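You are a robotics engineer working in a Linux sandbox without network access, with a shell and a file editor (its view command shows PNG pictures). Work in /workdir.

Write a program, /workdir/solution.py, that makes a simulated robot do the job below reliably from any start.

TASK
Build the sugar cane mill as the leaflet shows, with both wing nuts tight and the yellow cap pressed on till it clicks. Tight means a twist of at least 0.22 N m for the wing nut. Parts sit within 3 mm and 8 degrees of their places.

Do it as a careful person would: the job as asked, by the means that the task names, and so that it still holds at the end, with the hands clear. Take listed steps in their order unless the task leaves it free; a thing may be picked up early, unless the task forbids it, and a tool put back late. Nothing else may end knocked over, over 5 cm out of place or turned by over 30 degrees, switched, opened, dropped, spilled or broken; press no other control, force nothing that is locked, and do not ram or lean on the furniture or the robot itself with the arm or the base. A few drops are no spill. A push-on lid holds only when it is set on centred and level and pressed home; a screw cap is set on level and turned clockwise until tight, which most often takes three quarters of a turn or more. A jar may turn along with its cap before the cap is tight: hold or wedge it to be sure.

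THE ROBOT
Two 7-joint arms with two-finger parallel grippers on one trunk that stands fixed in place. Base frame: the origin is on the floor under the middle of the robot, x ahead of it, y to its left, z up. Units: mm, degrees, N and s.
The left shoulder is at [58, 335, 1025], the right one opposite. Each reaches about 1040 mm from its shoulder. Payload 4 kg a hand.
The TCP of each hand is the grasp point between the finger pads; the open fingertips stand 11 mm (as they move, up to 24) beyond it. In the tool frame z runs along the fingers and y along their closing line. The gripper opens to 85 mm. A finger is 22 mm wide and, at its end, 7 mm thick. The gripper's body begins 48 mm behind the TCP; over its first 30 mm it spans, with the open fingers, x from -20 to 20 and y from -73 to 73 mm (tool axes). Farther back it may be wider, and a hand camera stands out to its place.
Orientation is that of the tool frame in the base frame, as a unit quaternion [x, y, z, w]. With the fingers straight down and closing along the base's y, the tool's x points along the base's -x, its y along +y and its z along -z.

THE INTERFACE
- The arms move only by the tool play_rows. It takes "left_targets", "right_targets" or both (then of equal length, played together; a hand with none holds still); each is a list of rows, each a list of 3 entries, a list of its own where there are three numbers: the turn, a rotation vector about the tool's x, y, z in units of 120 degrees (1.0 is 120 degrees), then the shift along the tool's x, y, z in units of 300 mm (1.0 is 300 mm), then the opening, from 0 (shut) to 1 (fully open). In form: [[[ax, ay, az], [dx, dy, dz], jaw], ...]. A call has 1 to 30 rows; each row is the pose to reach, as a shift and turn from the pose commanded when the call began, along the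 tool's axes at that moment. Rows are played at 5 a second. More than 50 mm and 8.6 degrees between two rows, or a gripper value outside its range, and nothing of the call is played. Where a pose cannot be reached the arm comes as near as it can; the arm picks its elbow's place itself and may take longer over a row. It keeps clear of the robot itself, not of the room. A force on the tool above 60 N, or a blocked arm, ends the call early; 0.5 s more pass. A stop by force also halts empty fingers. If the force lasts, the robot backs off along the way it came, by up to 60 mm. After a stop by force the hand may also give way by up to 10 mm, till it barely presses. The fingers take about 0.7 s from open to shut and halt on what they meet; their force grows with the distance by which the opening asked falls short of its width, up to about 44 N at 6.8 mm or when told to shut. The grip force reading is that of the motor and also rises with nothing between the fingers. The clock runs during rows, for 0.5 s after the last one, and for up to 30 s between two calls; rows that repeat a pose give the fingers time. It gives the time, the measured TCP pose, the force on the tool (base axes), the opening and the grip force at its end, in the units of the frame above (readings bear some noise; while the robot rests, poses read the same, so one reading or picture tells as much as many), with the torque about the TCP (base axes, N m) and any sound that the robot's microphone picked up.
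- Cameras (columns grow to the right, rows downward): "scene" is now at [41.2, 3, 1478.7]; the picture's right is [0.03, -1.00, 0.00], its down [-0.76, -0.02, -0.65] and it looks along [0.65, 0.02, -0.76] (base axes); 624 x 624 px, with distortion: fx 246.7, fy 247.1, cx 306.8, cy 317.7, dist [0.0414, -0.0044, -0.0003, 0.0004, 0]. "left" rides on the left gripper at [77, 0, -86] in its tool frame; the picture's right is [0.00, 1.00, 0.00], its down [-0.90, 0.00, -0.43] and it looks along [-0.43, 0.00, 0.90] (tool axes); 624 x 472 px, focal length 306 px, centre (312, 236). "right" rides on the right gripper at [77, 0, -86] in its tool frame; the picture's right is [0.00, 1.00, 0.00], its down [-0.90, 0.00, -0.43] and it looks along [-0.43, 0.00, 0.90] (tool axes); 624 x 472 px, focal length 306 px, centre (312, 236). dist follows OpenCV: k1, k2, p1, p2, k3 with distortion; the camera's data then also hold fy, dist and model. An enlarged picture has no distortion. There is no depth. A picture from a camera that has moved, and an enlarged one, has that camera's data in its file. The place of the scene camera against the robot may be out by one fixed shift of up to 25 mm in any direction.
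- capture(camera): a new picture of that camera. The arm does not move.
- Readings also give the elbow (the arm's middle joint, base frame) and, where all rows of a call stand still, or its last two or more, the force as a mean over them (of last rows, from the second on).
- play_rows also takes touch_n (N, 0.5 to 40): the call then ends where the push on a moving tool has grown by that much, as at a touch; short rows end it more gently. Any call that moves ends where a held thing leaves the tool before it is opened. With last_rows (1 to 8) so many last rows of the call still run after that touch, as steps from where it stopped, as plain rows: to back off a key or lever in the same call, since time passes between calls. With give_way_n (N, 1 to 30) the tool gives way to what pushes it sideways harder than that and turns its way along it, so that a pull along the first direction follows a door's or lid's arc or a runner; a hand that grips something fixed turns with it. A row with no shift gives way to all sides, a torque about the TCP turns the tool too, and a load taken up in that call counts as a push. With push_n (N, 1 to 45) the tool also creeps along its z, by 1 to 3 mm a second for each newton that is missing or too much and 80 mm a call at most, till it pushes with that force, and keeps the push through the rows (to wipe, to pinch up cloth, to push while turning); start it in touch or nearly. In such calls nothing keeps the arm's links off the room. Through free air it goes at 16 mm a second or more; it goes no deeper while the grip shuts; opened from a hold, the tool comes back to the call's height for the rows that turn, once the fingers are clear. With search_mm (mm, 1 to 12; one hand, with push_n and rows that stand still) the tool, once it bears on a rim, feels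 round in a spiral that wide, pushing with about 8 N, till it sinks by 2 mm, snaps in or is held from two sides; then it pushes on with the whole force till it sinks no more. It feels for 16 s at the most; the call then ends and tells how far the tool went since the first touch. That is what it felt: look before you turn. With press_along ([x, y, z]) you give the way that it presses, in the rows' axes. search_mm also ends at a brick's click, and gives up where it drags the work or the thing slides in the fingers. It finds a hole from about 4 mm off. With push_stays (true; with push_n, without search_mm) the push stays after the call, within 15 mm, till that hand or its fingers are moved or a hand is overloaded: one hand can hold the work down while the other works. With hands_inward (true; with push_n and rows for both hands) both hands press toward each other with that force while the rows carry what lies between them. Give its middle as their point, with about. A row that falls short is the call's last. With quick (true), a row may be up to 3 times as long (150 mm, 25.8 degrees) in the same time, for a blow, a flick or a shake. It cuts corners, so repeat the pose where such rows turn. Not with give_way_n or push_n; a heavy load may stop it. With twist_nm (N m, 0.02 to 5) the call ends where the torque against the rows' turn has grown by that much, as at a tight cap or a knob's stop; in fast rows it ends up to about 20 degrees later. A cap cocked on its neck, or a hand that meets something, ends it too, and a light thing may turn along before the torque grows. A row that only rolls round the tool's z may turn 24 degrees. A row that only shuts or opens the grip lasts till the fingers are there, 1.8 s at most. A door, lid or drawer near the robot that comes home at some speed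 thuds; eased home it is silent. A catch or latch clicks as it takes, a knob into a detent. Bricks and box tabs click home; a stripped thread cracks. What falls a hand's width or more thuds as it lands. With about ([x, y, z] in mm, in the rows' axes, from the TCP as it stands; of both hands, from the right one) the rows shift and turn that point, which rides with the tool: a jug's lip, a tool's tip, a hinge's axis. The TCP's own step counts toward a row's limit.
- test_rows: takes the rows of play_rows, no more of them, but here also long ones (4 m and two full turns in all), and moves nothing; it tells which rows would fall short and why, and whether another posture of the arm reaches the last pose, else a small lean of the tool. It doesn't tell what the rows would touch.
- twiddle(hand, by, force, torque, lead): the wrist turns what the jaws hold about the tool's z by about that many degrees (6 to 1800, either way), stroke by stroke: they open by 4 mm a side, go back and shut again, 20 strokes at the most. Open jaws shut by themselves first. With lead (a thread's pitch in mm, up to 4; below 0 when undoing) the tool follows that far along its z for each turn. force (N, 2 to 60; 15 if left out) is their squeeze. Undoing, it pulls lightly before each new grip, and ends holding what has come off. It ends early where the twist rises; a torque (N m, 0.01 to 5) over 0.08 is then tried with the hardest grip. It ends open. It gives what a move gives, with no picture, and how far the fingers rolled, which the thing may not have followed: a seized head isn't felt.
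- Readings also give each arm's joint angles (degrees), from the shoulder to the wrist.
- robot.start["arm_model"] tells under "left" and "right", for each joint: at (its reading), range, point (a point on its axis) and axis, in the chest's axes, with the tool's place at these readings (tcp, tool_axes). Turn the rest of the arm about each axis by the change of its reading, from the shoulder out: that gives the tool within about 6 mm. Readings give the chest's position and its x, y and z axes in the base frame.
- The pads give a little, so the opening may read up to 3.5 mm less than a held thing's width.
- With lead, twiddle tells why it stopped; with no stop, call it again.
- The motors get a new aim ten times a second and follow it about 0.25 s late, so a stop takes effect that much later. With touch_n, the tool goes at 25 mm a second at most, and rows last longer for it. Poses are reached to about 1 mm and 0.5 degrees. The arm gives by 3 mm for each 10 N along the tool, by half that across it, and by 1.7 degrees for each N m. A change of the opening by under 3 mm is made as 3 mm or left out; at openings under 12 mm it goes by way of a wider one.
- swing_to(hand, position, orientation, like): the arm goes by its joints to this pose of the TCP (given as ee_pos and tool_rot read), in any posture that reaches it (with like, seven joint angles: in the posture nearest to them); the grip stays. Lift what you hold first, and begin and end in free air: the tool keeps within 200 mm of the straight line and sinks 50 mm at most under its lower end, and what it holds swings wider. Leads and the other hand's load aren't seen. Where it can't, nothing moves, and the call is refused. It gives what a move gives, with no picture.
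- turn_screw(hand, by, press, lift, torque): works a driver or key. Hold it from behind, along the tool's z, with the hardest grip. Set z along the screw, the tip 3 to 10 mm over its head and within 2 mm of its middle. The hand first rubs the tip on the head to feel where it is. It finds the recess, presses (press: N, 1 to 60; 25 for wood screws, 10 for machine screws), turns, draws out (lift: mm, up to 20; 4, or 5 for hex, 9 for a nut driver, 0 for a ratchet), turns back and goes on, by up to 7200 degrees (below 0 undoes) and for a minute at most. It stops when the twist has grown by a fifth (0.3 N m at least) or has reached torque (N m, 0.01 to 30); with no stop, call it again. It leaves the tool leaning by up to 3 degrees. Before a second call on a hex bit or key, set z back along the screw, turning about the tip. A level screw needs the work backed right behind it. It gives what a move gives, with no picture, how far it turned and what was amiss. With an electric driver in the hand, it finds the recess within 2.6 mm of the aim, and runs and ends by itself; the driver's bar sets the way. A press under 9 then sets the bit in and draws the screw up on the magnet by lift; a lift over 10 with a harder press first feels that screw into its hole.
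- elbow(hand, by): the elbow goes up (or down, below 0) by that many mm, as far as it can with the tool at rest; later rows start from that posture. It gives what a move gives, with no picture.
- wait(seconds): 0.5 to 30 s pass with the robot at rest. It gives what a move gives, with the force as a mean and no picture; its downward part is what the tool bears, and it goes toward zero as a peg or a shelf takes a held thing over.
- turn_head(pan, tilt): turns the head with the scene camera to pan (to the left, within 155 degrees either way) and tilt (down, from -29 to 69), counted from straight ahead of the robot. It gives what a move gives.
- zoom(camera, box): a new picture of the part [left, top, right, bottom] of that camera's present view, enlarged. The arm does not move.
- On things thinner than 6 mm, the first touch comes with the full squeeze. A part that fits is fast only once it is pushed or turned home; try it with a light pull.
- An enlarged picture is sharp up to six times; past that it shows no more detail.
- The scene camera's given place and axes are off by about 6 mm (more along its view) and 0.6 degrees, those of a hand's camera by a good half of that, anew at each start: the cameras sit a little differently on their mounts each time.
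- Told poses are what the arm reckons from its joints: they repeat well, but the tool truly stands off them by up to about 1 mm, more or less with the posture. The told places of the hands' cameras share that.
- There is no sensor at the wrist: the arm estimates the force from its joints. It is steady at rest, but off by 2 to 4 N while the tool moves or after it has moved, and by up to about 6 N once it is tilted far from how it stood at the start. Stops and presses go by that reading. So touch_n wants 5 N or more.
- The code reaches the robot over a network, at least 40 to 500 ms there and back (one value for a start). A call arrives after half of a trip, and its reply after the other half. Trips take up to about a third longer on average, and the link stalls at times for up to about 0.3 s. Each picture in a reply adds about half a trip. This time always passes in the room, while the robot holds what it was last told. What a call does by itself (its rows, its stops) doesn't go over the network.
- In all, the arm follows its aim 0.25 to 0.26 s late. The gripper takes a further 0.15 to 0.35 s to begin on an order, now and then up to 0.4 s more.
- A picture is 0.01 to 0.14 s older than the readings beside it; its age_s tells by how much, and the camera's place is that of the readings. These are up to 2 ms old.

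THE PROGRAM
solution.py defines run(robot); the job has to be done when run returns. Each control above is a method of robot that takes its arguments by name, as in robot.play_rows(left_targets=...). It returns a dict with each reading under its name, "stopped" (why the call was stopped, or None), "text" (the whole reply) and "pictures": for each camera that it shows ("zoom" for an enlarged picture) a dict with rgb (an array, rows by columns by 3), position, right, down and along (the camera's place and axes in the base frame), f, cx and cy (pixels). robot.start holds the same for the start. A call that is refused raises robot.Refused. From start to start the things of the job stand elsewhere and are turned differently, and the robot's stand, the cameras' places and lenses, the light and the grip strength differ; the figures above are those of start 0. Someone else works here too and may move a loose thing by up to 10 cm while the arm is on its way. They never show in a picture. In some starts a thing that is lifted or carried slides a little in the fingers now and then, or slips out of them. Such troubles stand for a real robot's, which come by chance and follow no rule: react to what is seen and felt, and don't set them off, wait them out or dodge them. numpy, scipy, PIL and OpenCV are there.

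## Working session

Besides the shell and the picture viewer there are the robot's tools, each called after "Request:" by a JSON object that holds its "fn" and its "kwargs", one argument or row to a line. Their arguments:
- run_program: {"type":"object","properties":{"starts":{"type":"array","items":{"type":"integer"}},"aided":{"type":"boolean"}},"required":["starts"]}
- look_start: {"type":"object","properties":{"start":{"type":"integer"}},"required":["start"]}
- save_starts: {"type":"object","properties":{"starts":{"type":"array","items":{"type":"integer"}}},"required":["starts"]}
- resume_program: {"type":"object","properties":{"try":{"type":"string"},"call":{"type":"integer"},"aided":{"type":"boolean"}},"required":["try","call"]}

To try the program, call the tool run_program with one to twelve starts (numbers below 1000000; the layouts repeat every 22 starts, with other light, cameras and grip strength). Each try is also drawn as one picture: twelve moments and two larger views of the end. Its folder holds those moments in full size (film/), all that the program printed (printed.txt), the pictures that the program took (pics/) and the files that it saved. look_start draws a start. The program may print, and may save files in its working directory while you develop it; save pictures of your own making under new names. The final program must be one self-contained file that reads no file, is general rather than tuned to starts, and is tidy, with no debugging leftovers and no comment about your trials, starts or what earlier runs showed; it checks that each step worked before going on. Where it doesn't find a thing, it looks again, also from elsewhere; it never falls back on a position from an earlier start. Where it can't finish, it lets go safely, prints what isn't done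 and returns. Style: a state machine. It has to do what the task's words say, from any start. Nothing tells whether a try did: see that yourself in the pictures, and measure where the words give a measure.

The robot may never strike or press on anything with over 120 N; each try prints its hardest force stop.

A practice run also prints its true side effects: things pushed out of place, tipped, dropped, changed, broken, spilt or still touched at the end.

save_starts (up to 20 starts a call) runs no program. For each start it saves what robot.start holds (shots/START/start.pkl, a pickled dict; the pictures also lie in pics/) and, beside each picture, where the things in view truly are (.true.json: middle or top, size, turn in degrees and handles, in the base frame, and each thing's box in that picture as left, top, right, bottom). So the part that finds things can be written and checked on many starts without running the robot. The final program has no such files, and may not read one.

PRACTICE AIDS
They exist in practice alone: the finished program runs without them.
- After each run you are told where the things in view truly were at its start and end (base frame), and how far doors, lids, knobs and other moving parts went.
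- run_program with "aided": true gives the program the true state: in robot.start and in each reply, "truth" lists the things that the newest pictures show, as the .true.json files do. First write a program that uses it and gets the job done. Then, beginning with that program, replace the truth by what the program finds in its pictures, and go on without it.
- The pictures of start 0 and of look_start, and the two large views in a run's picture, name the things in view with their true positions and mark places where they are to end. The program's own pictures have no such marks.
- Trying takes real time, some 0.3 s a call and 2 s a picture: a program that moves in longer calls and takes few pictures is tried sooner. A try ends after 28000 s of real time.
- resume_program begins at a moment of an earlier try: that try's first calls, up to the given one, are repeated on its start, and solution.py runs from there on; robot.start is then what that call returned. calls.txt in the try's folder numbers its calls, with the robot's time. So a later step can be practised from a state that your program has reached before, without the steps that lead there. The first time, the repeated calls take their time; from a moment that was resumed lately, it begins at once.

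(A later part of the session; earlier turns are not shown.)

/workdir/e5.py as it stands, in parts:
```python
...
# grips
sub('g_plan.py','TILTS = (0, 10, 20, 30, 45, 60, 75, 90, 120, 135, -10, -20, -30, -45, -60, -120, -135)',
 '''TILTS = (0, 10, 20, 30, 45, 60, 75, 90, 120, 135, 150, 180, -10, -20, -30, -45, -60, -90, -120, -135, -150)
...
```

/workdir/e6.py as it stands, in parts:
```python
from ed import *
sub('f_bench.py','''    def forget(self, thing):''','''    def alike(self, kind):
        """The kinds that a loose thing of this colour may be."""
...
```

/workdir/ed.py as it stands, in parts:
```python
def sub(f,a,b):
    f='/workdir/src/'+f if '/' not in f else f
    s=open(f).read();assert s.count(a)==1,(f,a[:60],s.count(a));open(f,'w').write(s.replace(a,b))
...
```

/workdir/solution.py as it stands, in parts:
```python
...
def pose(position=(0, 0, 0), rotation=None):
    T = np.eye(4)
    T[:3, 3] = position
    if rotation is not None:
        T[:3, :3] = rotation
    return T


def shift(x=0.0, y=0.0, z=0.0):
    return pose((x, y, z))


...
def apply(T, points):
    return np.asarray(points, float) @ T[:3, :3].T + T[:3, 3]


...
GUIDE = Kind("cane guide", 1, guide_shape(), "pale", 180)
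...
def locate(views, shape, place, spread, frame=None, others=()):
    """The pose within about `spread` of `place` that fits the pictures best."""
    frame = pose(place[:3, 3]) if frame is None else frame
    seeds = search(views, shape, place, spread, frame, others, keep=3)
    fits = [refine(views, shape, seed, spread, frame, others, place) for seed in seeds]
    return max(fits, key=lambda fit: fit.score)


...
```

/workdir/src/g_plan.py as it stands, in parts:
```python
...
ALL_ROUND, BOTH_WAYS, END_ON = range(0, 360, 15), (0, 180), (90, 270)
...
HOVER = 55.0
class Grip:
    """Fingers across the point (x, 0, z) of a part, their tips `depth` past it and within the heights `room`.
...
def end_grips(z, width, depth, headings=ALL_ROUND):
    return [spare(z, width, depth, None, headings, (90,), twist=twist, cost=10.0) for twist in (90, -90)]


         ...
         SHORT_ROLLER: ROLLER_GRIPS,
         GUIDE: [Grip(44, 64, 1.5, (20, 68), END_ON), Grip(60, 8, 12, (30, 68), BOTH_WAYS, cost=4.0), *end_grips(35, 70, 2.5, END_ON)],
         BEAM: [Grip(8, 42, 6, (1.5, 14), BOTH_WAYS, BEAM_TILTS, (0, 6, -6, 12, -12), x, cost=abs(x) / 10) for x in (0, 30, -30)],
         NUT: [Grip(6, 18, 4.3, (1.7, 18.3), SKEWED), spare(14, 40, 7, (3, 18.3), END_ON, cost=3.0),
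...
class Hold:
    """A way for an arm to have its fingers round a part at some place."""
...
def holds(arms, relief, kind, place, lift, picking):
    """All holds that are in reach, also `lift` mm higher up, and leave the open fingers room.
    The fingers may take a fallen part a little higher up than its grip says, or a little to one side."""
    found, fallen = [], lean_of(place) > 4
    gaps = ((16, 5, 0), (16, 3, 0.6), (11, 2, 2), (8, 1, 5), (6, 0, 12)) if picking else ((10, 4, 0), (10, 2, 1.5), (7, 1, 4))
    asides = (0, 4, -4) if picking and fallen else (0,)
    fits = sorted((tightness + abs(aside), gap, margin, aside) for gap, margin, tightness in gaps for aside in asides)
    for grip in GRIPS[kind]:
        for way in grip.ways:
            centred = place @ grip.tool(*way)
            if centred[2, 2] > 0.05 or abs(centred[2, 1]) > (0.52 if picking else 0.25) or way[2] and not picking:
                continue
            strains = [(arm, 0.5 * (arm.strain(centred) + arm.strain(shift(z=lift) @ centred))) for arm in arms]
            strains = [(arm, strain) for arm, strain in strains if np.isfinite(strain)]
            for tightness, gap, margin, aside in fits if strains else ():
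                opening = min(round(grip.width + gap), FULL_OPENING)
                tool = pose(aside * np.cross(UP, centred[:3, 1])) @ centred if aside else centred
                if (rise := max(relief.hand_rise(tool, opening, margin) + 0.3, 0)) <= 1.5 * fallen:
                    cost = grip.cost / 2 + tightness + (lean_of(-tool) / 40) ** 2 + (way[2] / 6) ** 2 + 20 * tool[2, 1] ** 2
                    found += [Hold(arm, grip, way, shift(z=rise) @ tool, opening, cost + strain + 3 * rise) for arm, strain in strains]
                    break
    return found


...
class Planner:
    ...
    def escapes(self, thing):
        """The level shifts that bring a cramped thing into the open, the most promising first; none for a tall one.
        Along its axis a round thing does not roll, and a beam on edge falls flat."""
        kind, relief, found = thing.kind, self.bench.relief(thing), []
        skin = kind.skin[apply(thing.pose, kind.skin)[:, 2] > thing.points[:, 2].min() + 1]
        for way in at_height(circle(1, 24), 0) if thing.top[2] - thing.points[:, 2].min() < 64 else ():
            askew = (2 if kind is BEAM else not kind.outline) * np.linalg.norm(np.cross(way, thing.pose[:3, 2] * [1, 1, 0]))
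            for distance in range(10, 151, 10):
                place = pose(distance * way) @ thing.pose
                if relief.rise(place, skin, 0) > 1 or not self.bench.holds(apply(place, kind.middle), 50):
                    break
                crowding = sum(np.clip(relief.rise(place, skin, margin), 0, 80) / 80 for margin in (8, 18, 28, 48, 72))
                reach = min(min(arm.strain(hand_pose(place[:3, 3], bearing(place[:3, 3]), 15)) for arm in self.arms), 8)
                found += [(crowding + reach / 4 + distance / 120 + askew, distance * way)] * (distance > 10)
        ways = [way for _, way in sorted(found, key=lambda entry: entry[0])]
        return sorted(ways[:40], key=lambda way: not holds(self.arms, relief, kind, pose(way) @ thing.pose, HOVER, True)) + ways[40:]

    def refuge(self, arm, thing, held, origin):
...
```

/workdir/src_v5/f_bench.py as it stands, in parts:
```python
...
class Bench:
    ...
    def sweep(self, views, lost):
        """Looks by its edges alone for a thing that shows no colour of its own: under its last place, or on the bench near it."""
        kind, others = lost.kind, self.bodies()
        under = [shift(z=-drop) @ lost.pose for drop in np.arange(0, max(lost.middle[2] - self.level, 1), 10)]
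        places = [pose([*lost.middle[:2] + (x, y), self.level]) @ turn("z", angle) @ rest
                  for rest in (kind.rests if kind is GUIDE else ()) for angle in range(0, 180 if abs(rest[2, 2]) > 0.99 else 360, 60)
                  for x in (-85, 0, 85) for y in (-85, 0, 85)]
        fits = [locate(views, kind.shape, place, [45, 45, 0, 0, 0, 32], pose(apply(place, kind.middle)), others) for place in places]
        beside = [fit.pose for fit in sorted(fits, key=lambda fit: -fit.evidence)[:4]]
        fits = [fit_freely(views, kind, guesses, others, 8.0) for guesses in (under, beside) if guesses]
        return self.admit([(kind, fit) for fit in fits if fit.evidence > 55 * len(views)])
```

```bash
cd /workdir && cat src/j_job.py
```

```text
# ------------------------------------------------------------------ the job

PROBES = ((0, 0), (1.8, 0), (-1.8, 0), (0, 1.8), (0, -1.8), (3.6, 0), (-3.6, 0))
LIMITS = {BUSH: (2.8, 1.5), LONG_ROLLER: (2.8, 2.0), SHORT_ROLLER: (2.8, 2.0), BEAM: (2.8, 3.0), CRANK: (4.8, 6.0)}  # height, lean


class Job:
    """A state machine: each state does one thing, checks it, and names the next state."""

    def __init__(self, robot):
        self.scout = Scout(robot)
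        self.open_seats, self.faults = leaflet_seats(), []
        self.bench = self.planner = self.thing = self.plan = self.load = self.inspected = None
        self.setbacks = self.rounds = self.probes = self.presses = self.fumbles = 0
        self.idle_twists, self.misses = [], np.zeros(2, int)

    def run(self):
        state = self.survey
        while state:
            try:
                state = state()
            except Exception as trouble:
                state = self.setback(trouble, state)
        for seat in self.open_seats:
            print(f"Not done: step {int(seat.step)}, the {seat.kind.name} is not mounted.")
        for fault in self.faults:
            print(f"Not done: {fault}.")

    def setback(self, trouble, state):
        """Chooses the state that deals with a step that did not work."""
        self.setbacks += 1
        self.inspected, load = None, self.load
        if state == self.finish:
            return None
        if state == self.survey or self.setbacks > 12 or self.rounds > 30:
            self.faults.append(str(trouble))
            return self.finish
        print(f"Trying again: {trouble}.")
        if state == self.put_aside and not isinstance(trouble, Dropped):
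            return self.abandon
        if state in (self.screw, self.tighten) or state == self.regrip and not isinstance(trouble, Dropped):
            return self.regrip
        if load and (isinstance(trouble, Dropped) or load.gripped and load.arm.opening < load.grip.width - 8):
            return self.lose
        if state in (self.approach, self.grasp):
            self.plan.arm.shunned.append(self.plan.pick.tool)
            self.thing.doubtful = state == self.grasp
            self.fumbles += state == self.grasp
        elif load and load.gripped:
            load.arm.shunned.append(load.berth)
        return self.put_aside if load and load.gripped else self.choose

    # Finding and taking a part.

    def survey(self):
        self.scout.survey()
        self.bench = self.scout.bench
        self.planner = Planner(self.scout.arms, self.bench)
        self.scout.search(PARTS + (HOLDER,))
        for thing in self.bench.things:
            thing.doubtful = False
        return self.choose

    def choose(self):
        """Plans the next move of the leaflet's present step."""
        bench, load, self.load = self.bench, self.load, None
        if load:
            self.scout.loosen(load.arm)
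        if not self.open_seats:
            return self.finish
        seats = [seat for seat in self.open_seats if seat.step == self.open_seats[0].step]
        kinds = {seat.kind for seat in seats}
        self.rounds += 1
        if self.rounds > 30:
            raise Trouble(f"the {seats[0].kind.name} could not be got at")
        if bench.lost:
            return self.recover
        if not any(map(bench.loose, kinds)):
            self.scout.search(kinds)
        things = [thing for thing in bench.loose() if thing.kind in kinds]
        if not things:
            self.setbacks += 6
            raise Trouble(f"no {seats[0].kind.name} was found")
        self.thing = max(things, key=lambda thing: (thing.doubtful, thing is self.inspected))
        if self.thing.doubtful:
            return self.examine
        if self.thing is self.inspected:
            self.plan = self.planner.plan([self.thing], [seat for seat in seats if bench.on_stud(self.thing, seat)] or seats)
            return self.grasp if self.plan and self.fumbles < 3 else self.drag
        self.plan = self.planner.plan(things, seats)
        self.thing = self.plan.thing if self.plan else self.thing
        return self.approach if self.plan and not bench.astray(self.thing) else self.examine

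    def recover(self):
        """Looks for the things that are no longer where they were."""
        gone, self.bench.lost = self.bench.lost, []
        for thing in gone:
            if thing.kind in self.bench.missing():
                self.scout.look_for(thing)
        self.bench.lost.clear()
        return self.choose

    def approach(self):
        """Goes above the part and looks whether it is still there, and how it stands."""
        arm, thing, bench = self.plan.arm, self.plan.thing, self.bench
        self.scout.make_room(arm)
        self.scout.travel(arm, self.plan.hover, min(self.plan.pick.opening + 24, FULL_OPENING))
        view = arm.look()
        bench.scan(view)
        self.inspected = bench.inspect(view, thing) if thing in bench.things else None
        if not self.inspected and thing in bench.things:
            bench.forget(thing)
            arm.shunned.append(self.plan.pick.tool)
        if self.inspected and bench.astray(self.inspected):
            self.inspected = None
        return self.choose

    def examine(self):
        self.inspected = self.scout.examine(self.thing)
        return self.choose

    def drag(self):
        """Draws a part that the fingers cannot get round to where there is more room, with the fingertips on its top."""
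        thing, self.inspected, self.fumbles = self.thing, None, 0
        arm, _, way = self.scout.poke(thing.top, ways=self.planner.escapes(thing))
        arm.play([shift(z=-3) @ arm.pose])
        arm.feel(pose(way) @ arm.pose, 20.0)
        arm.rise(HOVER)
        thing.pose = pose(way) @ thing.pose
        self.bench.forget(thing)
        return self.choose

    def grasp(self):
        plan, self.inspected = self.plan, None
        arm, pick, name = plan.arm, plan.pick, plan.thing.kind.name
        if plan.at_hand:
            arm.glide(plan.hover, opening=pick.opening)
        else:
            self.scout.make_room(arm)
            self.scout.travel(arm, plan.hover, pick.opening)
        if arm.feel(pick.tool, 8.0, step=5.0) and arm.pose[2, 3] > pick.tool[2, 3] + 2.5:
            arm.rise(HOVER)
            raise Trouble(f"the fingers met something above the {name}")
        arm.jaws(0)
        if not -5 < arm.opening - pick.grip.width < 2.5:
            arm.jaws(pick.opening)
            arm.rise(HOVER)
            raise Trouble(f"the fingers did not get hold of the {name}")
        load = self.load = Load(self.bench, plan)
        out, arm.sounds, self.fumbles = self.planner.way_out(load.thing), "", 0
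        load.bind(plan.goal, plan.put.tool, plan.seat or self.planner.hole(load.kind, plan.goal), plan.put.opening)
        with contextlib.suppress(Misheld):
            load.measure(resting=True)
        if plan.seat and self.bench.on_stud(load.thing, plan.seat):
            load.socket = load.target = pose([*load.thing.pose[:2, 3], plan.goal[2, 3]])
            self.idle_twists = []
            return self.screw
        if out[:3, 3].any():
            arm.glide(shift(z=1.5) @ out @ arm.pose, step=12)
            load.origin = out @ load.origin
        return self.carry if load.seat else self.set_down

    def put_aside(self):
        """Finds a free place for a part that cannot be mounted as it is held."""
        load, arm = self.load, self.load.arm
        arm.rise(30)
        load.thing.pose = arm.pose @ load.held
        berth = self.planner.refuge(arm, load.thing, load.held, load.origin)
        if berth is None:
            raise Trouble(f"there is no place to put the {load.kind.name} down")
        load.bind(berth @ load.held, berth, self.planner.hole(load.kind, berth @ load.held), round(arm.opening) + 10)
        return self.carry if load.seat else self.set_down

    def set_down(self):
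        load, held = self.load, self.load.held
        load.carry_to(load.aim)
        with contextlib.suppress(Misheld):
            load.measure()
        if np.isinf(load.arm.strain(load.aim)) or self.bench.relief(load.thing).hand_rise(load.aim, load.opening, 2) > 1:
            load.held = held
        load.go_to(max(load.height, 20))
        load.go_to(20)
        load.lower(-12, 7.0)
        load.thing.pose = load.target
        load.let_go()
        load.arm.rise(HOVER)
        return self.choose

    def abandon(self):
        """A part that cannot be taken anywhere is set down on what is below it."""
        self.load.ground()
        return self.lose

    def lose(self):
        """The part has slipped out or is given up: it is forgotten, so that it will be looked for."""
        load = self.load
        if load.gripped:
            load.thing.pose = load.arm.pose @ load.held
        self.bench.forget(load.thing)
        load.let_go()
        return self.choose

    # Mounting it.

    def carry(self):
        """Takes the part to beside its seat, and measures both."""
        load, self.probes, self.presses, self.misses = self.load, 0, 0, np.zeros(2, int)
        load.carry_to(load.stand_off())
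        load.measure()
        load.measure_seat()
        if load.kind is GEAR and load.seat.y:
            load.measure_middle_gear()
        return self.insert

    def insert(self):
        """Brings the part over its seat, looks whether it has slid meanwhile, and lowers it in.
        If it meets a rim, the next try is a little to one side."""
        load, seat = self.load, self.load.seat
        if self.probes == len(PROBES) or self.misses.max() > 4:
            raise Trouble(f"the {seat.kind.name} does not go into its place")
        offset = PROBES[self.probes]
        load.take_aim(offset)
        load.carry_to(shift(z=seat.entry + 8) @ load.aim, margin=8)
        load.go_to(seat.entry + 8)
        load.measure()
        load.take_aim(offset)
        load.go_to(seat.entry + 4)
        if seat.kind is BEAM:
            return self.thread
        if not seat.keyed or self.mesh():
            height = load.lower(-7, 18.0) if seat.kind is CRANK else load.lower(-4)
            if seat.kind is NUT and height < seat.entry + 2.5:
                self.idle_twists = []
                return self.screw
            if seat.kind is BUSH and height < 7:
                load.arm.press()
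                return self.release
            if height < (6.5 if seat.kind is CAP else 4.5):
                return self.release
        self.probes += 1
        return self.insert

    def thread(self):
        """Lowers the beam just onto its studs, and looks whether both have entered, since farther down it would jam.
        An end that is perched on its stud is lifted off, and tried a little to one side."""
        load = self.load
        load.stir(27.5, 19.5)
        load.measure()
        ends = apply(load.arm.measured @ load.held, [[x, 0, 0] for x in POSTS])
        heights = ends[:, 2] - load.target[2, 3]
        if heights.max() < 22.3:
            load.lower(-4)
            return self.release
        load.arm.glide(shift(z=heights.max() + 4) @ load.aim, step=4)
        if heights.min() > 20.3:
            self.probes += 1
        else:
            self.misses[heights.argmax()] += 1
            misses = self.misses[heights.argmax()]
            load.socket = swivel(load.socket, ends[heights.argmin()], 0.6 * misses * (-1) ** misses)
        return self.insert

    def mesh(self):
        """Sets a gear or the crank on its square, and turns it as the leaflet shows or into mesh with the middle gear."""
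        load, seat, mill = self.load, self.load.seat, self.bench.mill
        engaged = 13.5 if seat.y else 4.0
        if load.lower(engaged) > engaged + 3.5:
            return False
        spin = yaw_of(inv(mill @ seat.pose) @ load.target)
        angle = wrap(-spin - yaw_of(inv(mill) @ self.bench.part_at(0, GEAR).pose), 30) if seat.y else wrap(-spin, seat.period)
        if abs(angle) > 1:
            angles = np.linspace(0, angle, int(abs(angle) / 4) + 2)[1:]
            load.turn(angles, 0 * angles)
            load.target = load.target @ turn("z", angle)
        return True

    def screw(self):
        """Gives the nut a stroke along its thread, as far as the wrist goes or until it resists."""
        load, arm, first = self.load, self.load.arm, not self.idle_twists
        room = arm.heading(arm.pose) - bearing(load.target[:3, 3] - arm.shoulder) + 103
        angles = -np.arange(6, room, 6)
        resists = room > 6 and load.turn(angles, PITCH * angles / 360 - 1.2 * first, twist_nm=0.5)
        return self.tighten if resists and not first else self.regrip

    def regrip(self):
        """Lets go, looks whether the nut sits on its stud, swings back and takes it again between its wings."""
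        load, arm, axis = self.load, self.load.arm, self.load.socket[:3, 3]
        load.let_go(54)
        self.idle_twists.append(arm.read("ft_torque")[2])
        if len(self.idle_twists) > 22:
            raise Trouble("the wing nut does not get tight")
        on_stud = pose([*axis[:2], max(load.thing.pose[2, 3], axis[2])]) @ turn("z", yaw_of(load.thing.pose))
        fit = load.observe(on_stud, 90)
        if fit.score < 0.5 or np.hypot(*(fit.pose - on_stud)[:2, 3]) > 3.5 or lean_of(fit.pose) > 8:
            raise Dropped("the wing nut is not on its stud")
        wound, start = bearing(axis - arm.shoulder) + 60, arm.pose
        goal = hand_pose(axis + (fingertip(18) + 3.5) * UP, wound + wrap(yaw_of(fit.pose) - wound, 180))
        arm.run(paced([arm.blend(start, goal, share) for share in np.linspace(0, 1, 9)], 48))
        arm.jaws(0)
        load.thing.pose = pose(on_stud[:3, 3]) @ turn("z", yaw_of(fit.pose))
        load.held, load.target = inv(arm.pose) @ load.thing.pose, load.socket
        if abs(arm.opening - 18) > 2:
            raise Trouble("the fingers did not get hold of the wing nut")
        return self.screw

    def tighten(self):
        """Turns on in small steps, and reads the twist at rest, where it is more exact than in a stroke."""
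        load, twists = self.load, []
        for _ in range(9):
            load.turn([-1.5, -3.0], [0, 0])
            twists.append(load.arm.read("ft_torque")[2] - np.mean(self.idle_twists))
            if len(twists) > 1 and np.mean(twists[-2:]) > 0.42:
                return self.release
            if len(twists) > 4 and max(twists[-2:]) < 0.2:
                break
        return self.screw

    def release(self):
        load = self.load
        load.target = load.socket @ turn("z", yaw_of(inv(load.socket) @ load.arm.pose @ load.held))
        load.thing.pose = load.target
        load.let_go()
        load.arm.rise(HOVER)
        return self.press_home if load.kind is CAP else self.check

    def press_home(self):
        """Presses on a cap, a bush or the beam with the fingertips; on its high side if it leans."""
        load, place = self.load, self.load.thing.pose
        self.presses += 1
        askew = load.kind is BUSH and lean_of(place) > 1.5
        aside = -11.5 * unit(place[:3, 2] * [1, 1, 0]) if askew else 0
        if load.kind is BEAM:
            aside = 88 * np.copysign(1, place[2, 0]) * place[:3, 0]
        arm, touch, _ = self.scout.poke(apply(place, load.kind.height * UP) + aside, 16 * (load.kind is BUSH and not askew))
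        arm.press()
        arm.glide(shift(z=12) @ touch)
        arm.glide(shift(z=HOVER) @ touch, opening=round(load.grip.width) + 20)
        arm.sounds, load.arm = load.arm.sounds * (arm is not load.arm) + arm.sounds, arm
        return self.check

    def check(self):
        """Looks, if need be from several sides, whether the part sits in its seat; the cap has to have clicked."""
        load, seat, thing, arm = self.load, self.load.seat, self.load.thing, self.load.arm
        spin, hover = 90 if seat.kind is NUT else 7, arm.pose
        fit = load.observe(load.target, spin)
        for other in (swivel(shift(z=15) @ hover, load.target[:3, 3], angle) for angle in (25, -25, 50, -50)):
            if fit.score < 0.55 and np.isfinite(arm.strain(other)):
                self.scout.travel(arm, other)
                fit = max(fit, load.observe(load.target, spin), key=lambda fit: fit.score)
        if fit.score < 0.42:
            raise Dropped(f"the {seat.kind.name} is not seen in its place")
        off, thing.pose = inv(load.target) @ fit.pose, fit.pose
        highest, steepest = (0.9, 0.8) if seat.kind is BUSH and not self.presses else LIMITS.get(seat.kind, (2.8, 5.0))
        seated = off[2, 3] < highest and lean_of(off) < steepest and np.hypot(*off[:2, 3]) < 3.2
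        if not seated or seat.kind is CAP and not arm.clicked:
            if seat.kind in (BUSH, BEAM, CAP) and self.presses < 4:
                return self.press_home
            raise Trouble(f"the {seat.kind.name} does not sit in its place")
        return self.book if seat.step else self.choose

    def book(self):
        """Notes the part as mounted."""
        seat, thing = self.load.seat, self.load.thing
        place = self.bench.mill @ seat.pose
        thing.seat, thing.pose = seat, place @ turn("z", yaw_of(inv(place) @ thing.pose))
        if seat.keyed:
            shaft = self.bench.part_at(seat.y, *ROLLERS)
            shaft.pose = pose(shaft.pose[:3, 3], thing.pose[:3, :3])
        self.open_seats.remove(seat)
        self.setbacks = self.rounds = 0
        for arm in self.scout.arms:
            arm.shunned.clear()
        return self.choose

    def finish(self):
        """Sets down whatever is held, and takes the hands away."""
        if load := self.load:
            load.ground()
            load.let_go()
        if self.planner:
            self.scout.make_room(None)


def run(robot):
    Job(robot).run()
```

```bash
cd /workdir && python - <<'E'
from ed import *
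sub('f_bench.py','''                  for rest in (kind.rests if kind is GUIDE else ()) for angle in range(0, 180 if abs(rest[2, 2]) > 0.99 else 360, 60)
                  for x in (-85, 0, 85) for y in (-85, 0, 85)]
        fits = [locate(views, kind.shape, place, [45, 45, 0, 0, 0, 32], pose(apply(place, kind.middle)), others) for place in places]
''','''                  for rest in (kind.rests if kind is GUIDE else ())
                  for angle in range(0, 180 if abs(rest[2, 2]) > 0.99 else 360, 60)
                  for x in (-85, 0, 85) for y in (-85, 0, 85)]
        fits = [locate(views, kind.shape, place, [45, 45, 0, 0, 0, 32], pose(apply(place, kind.middle)), others)
                for place in places]
''')
sub('g_plan.py','''Grip(60, 8, 12, (30, 68), BOTH_WAYS, cost=4.0), *end_grips(35, 70, 2.5, END_ON)],''','''Grip(60, 8, 12, (30, 68), BOTH_WAYS, cost=4.0),
                 *end_grips(35, 70, 2.5, END_ON)],''')
sub('g_plan.py','''                    found += [Hold(arm, grip, way, shift(z=rise) @ tool, opening, cost + strain + 3 * rise) for arm, strain in strains]
''','''                    found += [Hold(arm, grip, way, shift(z=rise) @ tool, opening, cost + strain + 3 * rise)
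                              for arm, strain in strains]
''')
sub('g_plan.py','''        return sorted(ways[:40], key=lambda way: not holds(self.arms, relief, kind, pose(way) @ thing.pose, HOVER, True)) + ways[40:]
''','''        best = sorted(ways[:40], key=lambda way: not holds(self.arms, relief, kind, pose(way) @ thing.pose, HOVER, True))
        return best + ways[40:]
''')
E
python build.py final && cp solution.py final_c.py && rm -rf src_v6 && cp -r src src_v6 && awk 'length>132' solution.py | wc -l; python -m pyflakes solution.py 2>&1 | head; grep -n "open(\|pickle\|truth" solution.py | head
```

```text
2633 lines
0
python3.13: No module named pyflakes
```

Request:
{"fn": "run_program", "kwargs": {
  "starts": [69,70,73,74,75,76,78,79,87,88]
}}

```text
start 69: the program ran to its end; ended at 1605 s after 589 calls; force stops 0; side effects: none; picture: runs/038_start69/film.png
truly, at the start (base frame, mm): brass bush middle [765.0, 327.0, 729.0], turned -133.0 degrees; short roller middle [690.0, 267.0, 782.0], turned 160.0 degrees; red gear wheel middle [512.0, 1.0, 731.0], turned 38.0 degrees; brass bush middle [483.0, -248.0, 729.0], turned -123.0 degrees; long drive roller middle [659.0, 451.0, 796.0], turned 27.0 degrees; red gear wheel middle [710.0, -351.0, 731.0], turned -12.0 degrees; brass bush middle [511.0, -134.0, 729.0], turned 68.0 degrees; short roller middle [689.0, 358.0, 782.0], turned -61.0 degrees; red gear wheel middle [583.0, -392.0, 731.0], turned -17.0 degrees; cane guide middle [546.0, 203.0, 759.0], turned 3.0 degrees; top beam middle [777.0, 10.0, 728.0], turned -107.0 degrees; mill crank middle [584.0, -260.0, 755.0], turned 167.0 degrees; wing nut middle [501.0, 85.0, 730.0], turned -116.0 degrees; wing nut middle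 [517.0, 483.0, 730.0], turned -50.0 degrees; yellow shaft cap middle [845.0, -316.0, 728.0], turned 22.0 degrees; wooden roller holder middle [541.0, 313.0, 731.0], turned -87.0 degrees
truly, at the end (base frame, mm): short roller middle [640.0, 44.0, 815.0], turned -165.0 degrees; red gear wheel middle [641.0, 45.0, 867.0], turned 13.0 degrees; long drive roller middle [640.0, -10.0, 829.0], turned 2.0 degrees; red gear wheel middle [639.0, -63.0, 867.0], turned 14.0 degrees; short roller middle [640.0, -64.0, 815.0], turned -77.0 degrees; red gear wheel middle [640.0, -10.0, 867.0], turned 0.0 degrees; cane guide middle [598.0, 17.0, 795.0], turned 90.0 degrees; top beam middle [640.0, -10.0, 848.0], turned -90.0 degrees; mill crank middle [685.0, -8.0, 911.0], turned 3.0 degrees; wing nut middle [640.0, -126.0, 866.0], turned -158.0 degrees; wing nut middle [640.0, 106.0, 866.0], turned -59.0 degrees; yellow shaft cap middle [641.0, -9.0, 904.0], turned 52.0 degrees; pan support middle [590.0, 870.0, 742.0], turned -94.0 degrees; wooden roller holder middle [541.0, 313.0, 731.0], turned -87.0 degrees
Trying again: the fingers did not get hold of the bush.
Trying again: the top beam is not clearly seen in the fingers.
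Trying again: there is no place to put the top beam down.
Trying again: stopped in row 6 (right hand): the held thing left the tool; the commanded pose is now the measured one.

start 70: the program ran to its end; ended at 1255 s after 504 calls; force stops 0; side effects: none; picture: runs/038_start70/film.png
truly, at the start (base frame, mm): brass bush middle [826.0, 271.0, 729.0], turned -34.0 degrees; short roller middle [624.0, 435.0, 782.0], turned -56.0 degrees; red gear wheel middle [795.0, -277.0, 731.0], turned -105.0 degrees; brass bush middle [742.0, 92.0, 729.0], turned -143.0 degrees; long drive roller middle [548.0, 186.0, 796.0], turned -158.0 degrees; red gear wheel middle [786.0, -13.0, 731.0], turned 167.0 degrees; brass bush middle [669.0, -259.0, 729.0], turned 88.0 degrees; short roller middle [736.0, 478.0, 782.0], turned 135.0 degrees; red gear wheel middle [565.0, -390.0, 731.0], turned -14.0 degrees; cane guide middle [496.0, 275.0, 759.0], turned -6.0 degrees; top beam middle [489.0, -8.0, 728.0], turned -93.0 degrees; mill crank middle [508.0, -258.0, 755.0], turned 52.0 degrees; wing nut middle [735.0, 304.0, 730.0], turned 62.0 degrees; wing nut middle [725.0, 580.0, 730.0], turned 114.0 degrees; yellow shaft cap middle [593.0, -465.0, 728.0], turned -81.0 degrees; wooden roller holder middle [508.0, 384.0, 731.0], turned -96.0 degrees
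truly, at the end (base frame, mm): short roller middle [641.0, -14.0, 815.0], turned -74.0 degrees; red gear wheel middle [641.0, 40.0, 867.0], turned -91.0 degrees; long drive roller middle [641.0, 40.0, 829.0], turned 180.0 degrees; red gear wheel middle [641.0, 95.0, 867.0], turned 165.0 degrees; short roller middle [640.0, 94.0, 815.0], turned 72.0 degrees; red gear wheel middle [641.0, -13.0, 867.0], turned 16.0 degrees; cane guide middle [598.0, 67.0, 795.0], turned -90.0 degrees; top beam middle [640.0, 41.0, 848.0], turned -90.0 degrees; mill crank middle [685.0, 40.0, 911.0], turned -1.0 degrees; wing nut middle [640.0, 156.0, 866.0], turned 1.0 degrees; wing nut middle [640.0, -76.0, 866.0], turned 40.0 degrees; yellow shaft cap middle [641.0, 41.0, 904.0], turned -52.0 degrees; wooden roller holder middle [508.0, 384.0, 731.0], turned -96.0 degrees

start 73: the program ran to its end; ended at 1350 s after 557 calls; force stops 0; side effects: none; picture: runs/038_start73/film.png
truly, at the start (base frame, mm): brass bush middle [769.0, 289.0, 729.0], turned -25.0 degrees; short roller middle [497.0, 470.0, 782.0], turned 3.0 degrees; red gear wheel middle [565.0, -431.0, 731.0], turned -96.0 degrees; brass bush middle [474.0, -365.0, 729.0], turned -160.0 degrees; long drive roller middle [847.0, 206.0, 796.0], turned 1.0 degrees; red gear wheel middle [510.0, -557.0, 731.0], turned -151.0 degrees; brass bush middle [790.0, -252.0, 729.0], turned 115.0 degrees; short roller middle [786.0, -91.0, 782.0], turned -77.0 degrees; red gear wheel middle [673.0, -359.0, 731.0], turned 57.0 degrees; cane guide middle [554.0, 142.0, 759.0], turned -4.0 degrees; top beam middle [525.0, -41.0, 728.0], turned -96.0 degrees; mill crank middle [510.0, -257.0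, 755.0], turned 70.0 degrees; wing nut middle [464.0, 232.0, 730.0], turned -40.0 degrees; wing nut middle [729.0, 185.0, 730.0], turned -54.0 degrees; yellow shaft cap middle [780.0, -183.0, 728.0], turned -90.0 degrees; wooden roller holder middle [562.0, 252.0, 731.0], turned -94.0 degrees
truly, at the end (base frame, mm): short roller middle [640.0, -6.0, 815.0], turned 15.0 degrees; red gear wheel middle [641.0, -115.0, 867.0], turned -75.0 degrees; long drive roller middle [640.0, -60.0, 829.0], turned 1.0 degrees; red gear wheel middle [640.0, -61.0, 867.0], turned -179.0 degrees; short roller middle [641.0, -114.0, 815.0], turned -76.0 degrees; red gear wheel middle [640.0, -7.0, 867.0], turned 104.0 degrees; cane guide middle [598.0, -34.0, 795.0], turned 90.0 degrees; top beam middle [640.0, -61.0, 848.0], turned -90.0 degrees; mill crank middle [684.0, -60.0, 911.0], turned 1.0 degrees; wing nut middle [640.0, 56.0, 866.0], turned -63.0 degrees; wing nut middle [640.0, -176.0, 866.0], turned -160.0 degrees; yellow shaft cap middle [641.0, -60.0, 904.0], turned -89.0 degrees; pan support middle [590.0, 820.0, 742.0], turned -94.0 degrees
Trying again: stopped in row 6 (right hand): the held thing left the tool; the commanded pose is now the measured one.
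Trying again: stopped in row 9 (right hand): the held thing left the tool; the commanded pose is now the measured one.
Trying again: the fingers did not get hold of the cap.

start 74: the program ran to its end; ended at 1316 s after 553 calls; force stops 1, the hardest at 78 N; side effects: none; picture: runs/038_start74/film.png
truly, at the start (base frame, mm): brass bush middle [736.0, 23.0, 729.0], turned 13.0 degrees; short roller middle [675.0, 217.0, 782.0], turned 64.0 degrees; red gear wheel middle [762.0, -452.0, 731.0], turned -37.0 degrees; brass bush middle [689.0, -326.0, 729.0], turned 103.0 degrees; long drive roller middle [574.0, 556.0, 796.0], turned 176.0 degrees; red gear wheel middle [492.0, -274.0, 731.0], turned -49.0 degrees; brass bush middle [745.0, -297.0, 729.0], turned -110.0 degrees; short roller middle [465.0, 314.0, 782.0], turned -102.0 degrees; red gear wheel middle [687.0, -220.0, 731.0], turned 92.0 degrees; cane guide middle [550.0, 257.0, 759.0], turned 0.0 degrees; top beam middle [527.0, -36.0, 728.0], turned 97.0 degrees; mill crank middle [714.0, -97.0, 755.0], turned 83.0 degrees; wing nut middle [780.0, 81.0, 730.0], turned 93.0 degrees; wing nut middle [642.0, 325.0, 730.0], turned -126.0 degrees; yellow shaft cap middle [633.0, -379.0, 728.0], turned -166.0 degrees; wooden roller holder middle [550.0, 367.0, 731.0], turned -90.0 degrees
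truly, at the end (base frame, mm): short roller middle [640.0, -14.0, 816.0], turned 14.0 degrees; red gear wheel middle [640.0, 40.0, 867.0], turned 0.0 degrees; long drive roller middle [640.0, 40.0, 829.0], turned -180.0 degrees; red gear wheel middle [639.0, -14.0, 867.0], turned -75.0 degrees; short roller middle [640.0, 94.0, 815.0], turned -76.0 degrees; red gear wheel middle [639.0, 94.0, 867.0], turned 104.0 degrees; cane guide middle [598.0, 67.0, 795.0], turned 90.0 degrees; top beam middle [639.0, 40.0, 848.0], turned 90.0 degrees; mill crank middle [684.0, 40.0, 911.0], turned 0.0 degrees; wing nut middle [640.0, -76.0, 866.0], turned 33.0 degrees; wing nut middle [640.0, 156.0, 866.0], turned 145.0 degrees; yellow shaft cap middle [640.0, 40.0, 904.0], turned -151.0 degrees; wooden roller holder middle [550.0, 367.0, 731.0], turned -90.0 degrees
Trying again: the left arm did not get there: stopped in row 25 (left hand): the force on the tool passed its limit at 78 N (the readings are from after the stop); the commanded pose is now the measured one.
Trying again: stopped in row 5 (left hand): the held thing left the tool; the commanded pose is now the measured one.

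start 75: the program ran to its end; ended at 1303 s after 541 calls; force stops 0; side effects: none; picture: runs/038_start75/film.png
truly, at the start (base frame, mm): brass bush middle [787.0, 112.0, 729.0], turned -44.0 degrees; short roller middle [667.0, 217.0, 782.0], turned 173.0 degrees; red gear wheel middle [754.0, 23.0, 731.0], turned 12.0 degrees; brass bush middle [638.0, -257.0, 729.0], turned -77.0 degrees; long drive roller middle [744.0, 265.0, 796.0], turned 109.0 degrees; red gear wheel middle [528.0, -202.0, 731.0], turned 1.0 degrees; brass bush middle [700.0, -220.0, 729.0], turned 23.0 degrees; short roller middle [488.0, 487.0, 782.0], turned -81.0 degrees; red gear wheel middle [760.0, -443.0, 731.0], turned 169.0 degrees; cane guide middle [565.0, 193.0, 759.0], turned -3.0 degrees; top beam middle [492.0, 2.0, 728.0], turned -90.0 degrees; mill crank middle [764.0, -141.0, 755.0], turned 98.0 degrees; wing nut middle [700.0, 346.0, 730.0], turned 134.0 degrees; wing nut middle [476.0, 205.0, 730.0], turned 62.0 degrees; yellow shaft cap middle [816.0, -271.0, 728.0], turned 95.0 degrees; wooden roller holder middle [572.0, 303.0, 731.0], turned -93.0 degrees
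truly, at the end (base frame, mm): short roller middle [640.0, -64.0, 815.0], turned -165.0 degrees; red gear wheel middle [640.0, 44.0, 867.0], turned 15.0 degrees; long drive roller middle [641.0, -10.0, 829.0], turned 91.0 degrees; red gear wheel middle [639.0, -64.0, 867.0], turned 14.0 degrees; short roller middle [640.0, 44.0, 815.0], turned -75.0 degrees; red gear wheel middle [640.0, -10.0, 867.0], turned -179.0 degrees; cane guide middle [598.0, 17.0, 795.0], turned 90.0 degrees; top beam middle [640.0, -11.0, 848.0], turned -90.0 degrees; mill crank middle [685.0, -10.0, 911.0], turned 1.0 degrees; wing nut middle [640.0, 106.0, 866.0], turned 121.0 degrees; wing nut middle [640.0, -126.0, 866.0], turned -154.0 degrees; yellow shaft cap middle [641.0, -10.0, 904.0], turned 109.0 degrees; pan support middle [590.0, 870.0, 742.0], turned -94.0 degrees
Trying again: the fingers did not get hold of the bush.

start 76: the program ran to its end; ended at 1347 s after 539 calls; force stops 0; side effects: none; picture: runs/038_start76/film.png
truly, at the start (base frame, mm): brass bush middle [665.0, 335.0, 729.0], turned -99.0 degrees; short roller middle [660.0, 274.0, 745.0], turned 83.0 degrees; red gear wheel middle [503.0, -225.0, 731.0], turned -170.0 degrees; brass bush middle [670.0, -376.0, 729.0], turned 134.0 degrees; long drive roller middle [737.0, 355.0, 796.0], turned 11.0 degrees; red gear wheel middle [773.0, -458.0, 731.0], turned 142.0 degrees; brass bush middle [672.0, -455.0, 729.0], turned 19.0 degrees; short roller middle [784.0, 109.0, 782.0], turned -85.0 degrees; red gear wheel middle [517.0, -570.0, 731.0], turned 107.0 degrees; cane guide middle [531.0, 161.0, 759.0], turned -4.0 degrees; top beam middle [525.0, -24.0, 728.0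], turned 77.0 degrees; mill crank middle [537.0, -382.0, 755.0], turned -150.0 degrees; wing nut middle [681.0, 170.0, 730.0], turned 145.0 degrees; wing nut middle [457.0, 309.0, 730.0], turned 80.0 degrees; yellow shaft cap middle [657.0, -284.0, 728.0], turned -117.0 degrees; wooden roller holder middle [539.0, 271.0, 731.0], turned -94.0 degrees
truly, at the end (base frame, mm): short roller middle [641.0, -114.0, 815.0], turned 15.0 degrees; red gear wheel middle [641.0, -113.0, 867.0], turned -165.0 degrees; long drive roller middle [641.0, -60.0, 829.0], turned 0.0 degrees; red gear wheel middle [641.0, -5.0, 867.0], turned -165.0 degrees; short roller middle [641.0, -6.0, 815.0], turned -75.0 degrees; red gear wheel middle [641.0, -60.0, 867.0], turned 90.0 degrees; cane guide middle [598.0, -33.0, 795.0], turned 90.0 degrees; top beam middle [641.0, -60.0, 848.0], turned 90.0 degrees; mill crank middle [685.0, -59.0, 911.0], turned 0.0 degrees; wing nut middle [640.0, -176.0, 866.0], turned 28.0 degrees; wing nut middle [640.0, 56.0, 866.0], turned 95.0 degrees; yellow shaft cap middle [642.0, -59.0, 904.0], turned -118.0 degrees; pan support middle [590.0, 820.0, 742.0], turned -94.0 degrees

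start 78: the program ran to its end; ended at 1279 s after 520 calls; force stops 0; side effects: none; picture: runs/038_start78/film.png
truly, at the start (base frame, mm): brass bush middle [550.0, 585.0, 729.0], turned 59.0 degrees; short roller middle [725.0, 414.0, 782.0], turned -62.0 degrees; red gear wheel middle [750.0, -65.0, 731.0], turned -90.0 degrees; brass bush middle [767.0, 53.0, 729.0], turned -12.0 degrees; long drive roller middle [682.0, 288.0, 796.0], turned -104.0 degrees; red gear wheel middle [718.0, -273.0, 731.0], turned -63.0 degrees; brass bush middle [757.0, -128.0, 729.0], turned -6.0 degrees; short roller middle [737.0, 532.0, 782.0], turned -153.0 degrees; red gear wheel middle [568.0, -333.0, 731.0], turned 164.0 degrees; cane guide middle [563.0, 268.0, 759.0], turned 1.0 degrees; top beam middle [511.0, 45.0, 728.0], turned -84.0 degrees; mill crank middle [598.0, -194.0, 755.0], turned -160.0 degrees; wing nut middle [477.0, 310.0, 730.0], turned -118.0 degrees; wing nut middle [728.0, 121.0, 730.0], turned -39.0 degrees; yellow shaft cap middle [778.0, -172.0, 728.0], turned 177.0 degrees; wooden roller holder middle [561.0, 378.0, 731.0], turned -89.0 degrees
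truly, at the end (base frame, mm): short roller middle [641.0, 94.0, 815.0], turned -74.0 degrees; red gear wheel middle [642.0, 93.0, 867.0], turned -75.0 degrees; brass bush middle [640.0, -14.0, 760.0], turned -13.0 degrees; long drive roller middle [641.0, 39.0, 829.0], turned -89.0 degrees; red gear wheel middle [641.0, -15.0, 867.0], turned -75.0 degrees; short roller middle [640.0, -14.0, 815.0], turned -164.0 degrees; red gear wheel middle [641.0, 39.0, 867.0], turned -180.0 degrees; cane guide middle [598.0, 66.0, 795.0], turned 90.0 degrees; top beam middle [641.0, 39.0, 848.0], turned -90.0 degrees; mill crank middle [686.0, 39.0, 911.0], turned 1.0 degrees; wing nut middle [640.0, 156.0, 866.0], turned 160.0 degrees; wing nut middle [640.0, -76.0, 866.0], turned 37.0 degrees; yellow shaft cap middle [642.0, 39.0, 904.0], turned -170.0 degrees; wooden roller holder middle [561.0, 378.0, 731.0], turned -89.0 degrees
Trying again: the fingers did not get hold of the gear.

start 79: the program ran to its end; ended at 1269 s after 516 calls; force stops 0; side effects: none; picture: runs/038_start79/film.png
truly, at the start (base frame, mm): brass bush middle [663.0, 367.0, 729.0], turned -93.0 degrees; short roller middle [669.0, 306.0, 782.0], turned -91.0 degrees; red gear wheel middle [698.0, -249.0, 731.0], turned -110.0 degrees; brass bush middle [816.0, 172.0, 729.0], turned 0.0 degrees; long drive roller middle [478.0, 518.0, 796.0], turned -105.0 degrees; red gear wheel middle [784.0, 17.0, 731.0], turned -148.0 degrees; brass bush middle [737.0, -178.0, 729.0], turned 86.0 degrees; short roller middle [733.0, 571.0, 782.0], turned -92.0 degrees; red gear wheel middle [705.0, -358.0, 731.0], turned -131.0 degrees; cane guide middle [579.0, 247.0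, 759.0], turned 5.0 degrees; top beam middle [491.0, -15.0, 728.0], turned -94.0 degrees; mill crank middle [522.0, -217.0, 755.0], turned -140.0 degrees; wing nut middle [760.0, 122.0, 730.0], turned -100.0 degrees; wing nut middle [853.0, 276.0, 730.0], turned 120.0 degrees; yellow shaft cap middle [546.0, -308.0, 728.0], turned -32.0 degrees; wooden roller holder middle [569.0, 357.0, 731.0], turned -85.0 degrees
truly, at the end (base frame, mm): short roller middle [640.0, -14.0, 815.0], turned -75.0 degrees; red gear wheel middle [641.0, -15.0, 867.0], turned -76.0 degrees; long drive roller middle [641.0, 39.0, 829.0], turned -90.0 degrees; red gear wheel middle [641.0, 93.0, 867.0], turned -165.0 degrees; short roller middle [641.0, 93.0, 815.0], turned -74.0 degrees; red gear wheel middle [641.0, 39.0, 867.0], turned -90.0 degrees; cane guide middle [599.0, 66.0, 795.0], turned 90.0 degrees; top beam middle [640.0, 40.0, 848.0], turned -90.0 degrees; mill crank middle [685.0, 38.0, 911.0], turned 0.0 degrees; wing nut middle [640.0, -76.0, 866.0], turned -138.0 degrees; wing nut middle [640.0, 156.0, 866.0], turned 140.0 degrees; yellow shaft cap middle [641.0, 39.0, 904.0], turned -47.0 degrees; wooden roller holder middle [569.0, 357.0, 731.0], turned -85.0 degrees

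start 87: the program ran to its end; ended at 1152 s after 524 calls; force stops 0; side effects: none; picture: runs/038_start87/film.png
truly, at the start (base frame, mm): brass bush middle [799.0, 93.0, 729.0], turned -22.0 degrees; short roller middle [473.0, 276.0, 782.0], turned 2.0 degrees; red gear wheel middle [729.0, -87.0, 731.0], turned 60.0 degrees; brass bush middle [795.0, -265.0, 729.0], turned -162.0 degrees; long drive roller middle [573.0, 446.0, 796.0], turned -66.0 degrees; red gear wheel middle [773.0, -495.0, 731.0], turned -46.0 degrees; brass bush middle [649.0, -275.0, 729.0], turned 42.0 degrees; short roller middle [675.0, 284.0, 745.0], turned 92.0 degrees; red gear wheel middle [547.0, -557.0, 731.0], turned 89.0 degrees; cane guide middle [550.0, 157.0, 759.0], turned 0.0 degrees; top beam middle [542.0, -154.0, 728.0], turned 73.0 degrees; mill crank middle [556.0, -375.0, 755.0], turned -33.0 degrees; wing nut middle [547.0, 42.0, 730.0], turned -102.0 degrees; wing nut middle [809.0, 237.0, 730.0], turned -59.0 degrees; yellow shaft cap middle [590.0, -447.0, 728.0], turned 11.0 degrees; wooden roller holder middle [550.0, 267.0, 731.0], turned -90.0 degrees
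truly, at the end (base frame, mm): short roller middle [640.0, -114.0, 816.0], turned 15.0 degrees; red gear wheel middle [639.0, -6.0, 867.0], turned 105.0 degrees; long drive roller middle [640.0, -60.0, 829.0], turned -91.0 degrees; red gear wheel middle [640.0, -114.0, 867.0], turned -76.0 degrees; short roller middle [640.0, -6.0, 815.0], turned 12.0 degrees; red gear wheel middle [640.0, -61.0, 867.0], turned 90.0 degrees; cane guide middle [598.0, -34.0, 795.0], turned 90.0 degrees; top beam middle [640.0, -61.0, 848.0], turned 90.0 degrees; mill crank middle [684.0, -61.0, 911.0], turned -1.0 degrees; wing nut middle [640.0, -176.0, 866.0], turned 165.0 degrees; wing nut middle [640.0, 56.0, 866.0], turned -38.0 degrees; yellow shaft cap middle [640.0, -60.0, 904.0], turned 26.0 degrees; pan support middle [590.0, 820.0, 742.0], turned -94.0 degrees

start 88: the program ran to its end; ended at 1330 s after 555 calls; force stops 0; side effects: none; picture: runs/038_start88/film.png
truly, at the start (base frame, mm): brass bush middle [860.0, 272.0, 729.0], turned -77.0 degrees; short roller middle [746.0, 256.0, 782.0], turned -95.0 degrees; red gear wheel middle [614.0, -231.0, 731.0], turned -84.0 degrees; brass bush middle [610.0, -342.0, 729.0], turned -159.0 degrees; long drive roller middle [595.0, 104.0, 796.0], turned 127.0 degrees; red gear wheel middle [880.0, -323.0, 731.0], turned 120.0 degrees; brass bush middle [572.0, -468.0, 729.0], turned 114.0 degrees; short roller middle [742.0, 492.0, 782.0], turned 63.0 degrees; red gear wheel middle [711.0, -241.0, 731.0], turned 140.0 degrees; cane guide middle [598.0, 285.0, 759.0], turned 2.0 degrees; top beam middle [821.0, -51.0, 728.0], turned 96.0 degrees; mill crank middle [547.0, -4.0, 755.0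], turned 120.0 degrees; wing nut middle [675.0, 332.0, 730.0], turned -90.0 degrees; wing nut middle [519.0, 221.0, 730.0], turned -19.0 degrees; yellow shaft cap middle [767.0, -401.0, 728.0], turned -95.0 degrees; wooden roller holder middle [593.0, 395.0, 731.0], turned -88.0 degrees
truly, at the end (base frame, mm): short roller middle [690.0, -14.0, 815.0], turned -75.0 degrees; red gear wheel middle [690.0, -14.0, 867.0], turned -75.0 degrees; long drive roller middle [691.0, 40.0, 829.0], turned 90.0 degrees; red gear wheel middle [690.0, 94.0, 867.0], turned -165.0 degrees; short roller middle [690.0, 94.0, 815.0], turned 14.0 degrees; red gear wheel middle [691.0, 40.0, 867.0], turned -180.0 degrees; cane guide middle [648.0, 67.0, 795.0], turned 90.0 degrees; top beam middle [690.0, 40.0, 848.0], turned 90.0 degrees; mill crank middle [735.0, 41.0, 911.0], turned 0.0 degrees; wing nut middle [690.0, -76.0, 866.0], turned -175.0 degrees; wing nut middle [690.0, 156.0, 866.0], turned -34.0 degrees; yellow shaft cap middle [691.0, 40.0, 904.0], turned -82.0 degrees; wooden roller holder middle [593.0, 395.0, 731.0], turned -88.0 degrees
Trying again: stopped in row 14 (right hand): the held thing left the tool; the commanded pose is now the measured one.
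```

```bash
cd /workdir && ls runs/038_start74 && grep -n -i "limit\|left the tool" runs/038_start74/calls.txt | head; head -c 1500 runs/038_start74/calls.txt; ls runs/038_start74/film; ls runs/038_start74/pics | wc -l
```

```text
calls.txt
film
film.png
pics
printed.txt
solution.py
1 0.7 s zoom
2 10.6 s swing_to
3 12.4 s play_rows
4 12.5 s zoom
5 21.0 s swing_to
6 22.4 s play_rows
7 22.6 s zoom
8 24.2 s turn_head
9 24.3 s capture
10 24.5 s zoom
11 26.7 s zoom
12 26.9 s zoom
13 27.1 s zoom
14 28.1 s play_rows
15 32.9 s play_rows
16 33.0 s capture
17 35.6 s play_rows
18 40.5 s play_rows
19 41.3 s play_rows
20 45.2 s play_rows
21 45.3 s capture
22 76.1 s play_rows
23 80.0 s play_rows
24 80.1 s capture
25 87.1 s play_rows
26 90.1 s play_rows
27 91.8 s play_rows
28 91.9 s zoom
29 97.4 s play_rows
30 97.6 s zoom
31 98.4 s zoom
32 100.6 s play_rows
33 101.5 s play_rows
34 101.6 s zoom
35 103.0 s play_rows
36 104.7 s play_rows
37 105.5 s play_rows
38 111.0 s play_rows
39 112.2 s play_rows
40 113.8 s play_rows
41 113.9 s zoom
42 115.9 s play_rows
43 118.3 s play_rows
44 120.0 s play_rows
45 120.8 s play_rows
46 126.0 s play_rows
47 127.0 s play_rows
48 128.4 s play_rows
49 128.6 s zoom
50 131.7 s play_rows
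51 134.8 s play_rows
52 134.9 s capture
53 141.5 s play_rows
54 144.3 s play_rows
55 145.7 s play_rows
56 145.8 s zoom
57 149.8 s play_rows
58 149.9 s zoom
59 150.5 s zoom
60 153.2 s play_rows
61 154.0 s play_rows
62 154.1 s zoom
63 155.4 s play_rows
64 157.4 s play_rows
65 158.2 s play_rows
66 164.3 s play_rows
67 165.6 s play_rows
68 167.2 s play_rows
69 167.3 s zoom
70 169.8 s play_rows
71 174.0 s play_rows
72 174.8 s play_rows
73 180.4 s play_rows
74 182.0 s play_rows
75 185.4 s play_rows
76 185.6 s capture
77 186.8 s zoom
78 188.3 s play_rows
79 190.3 s p00_0s.png
01_33s.png
02_111s.png
03_144s.png
04_185s.png
05_321s.png
06_448s.png
07_556s.png
08_687s.png
09_850s.png
10_1178s.png
11_1316s.png
304
```

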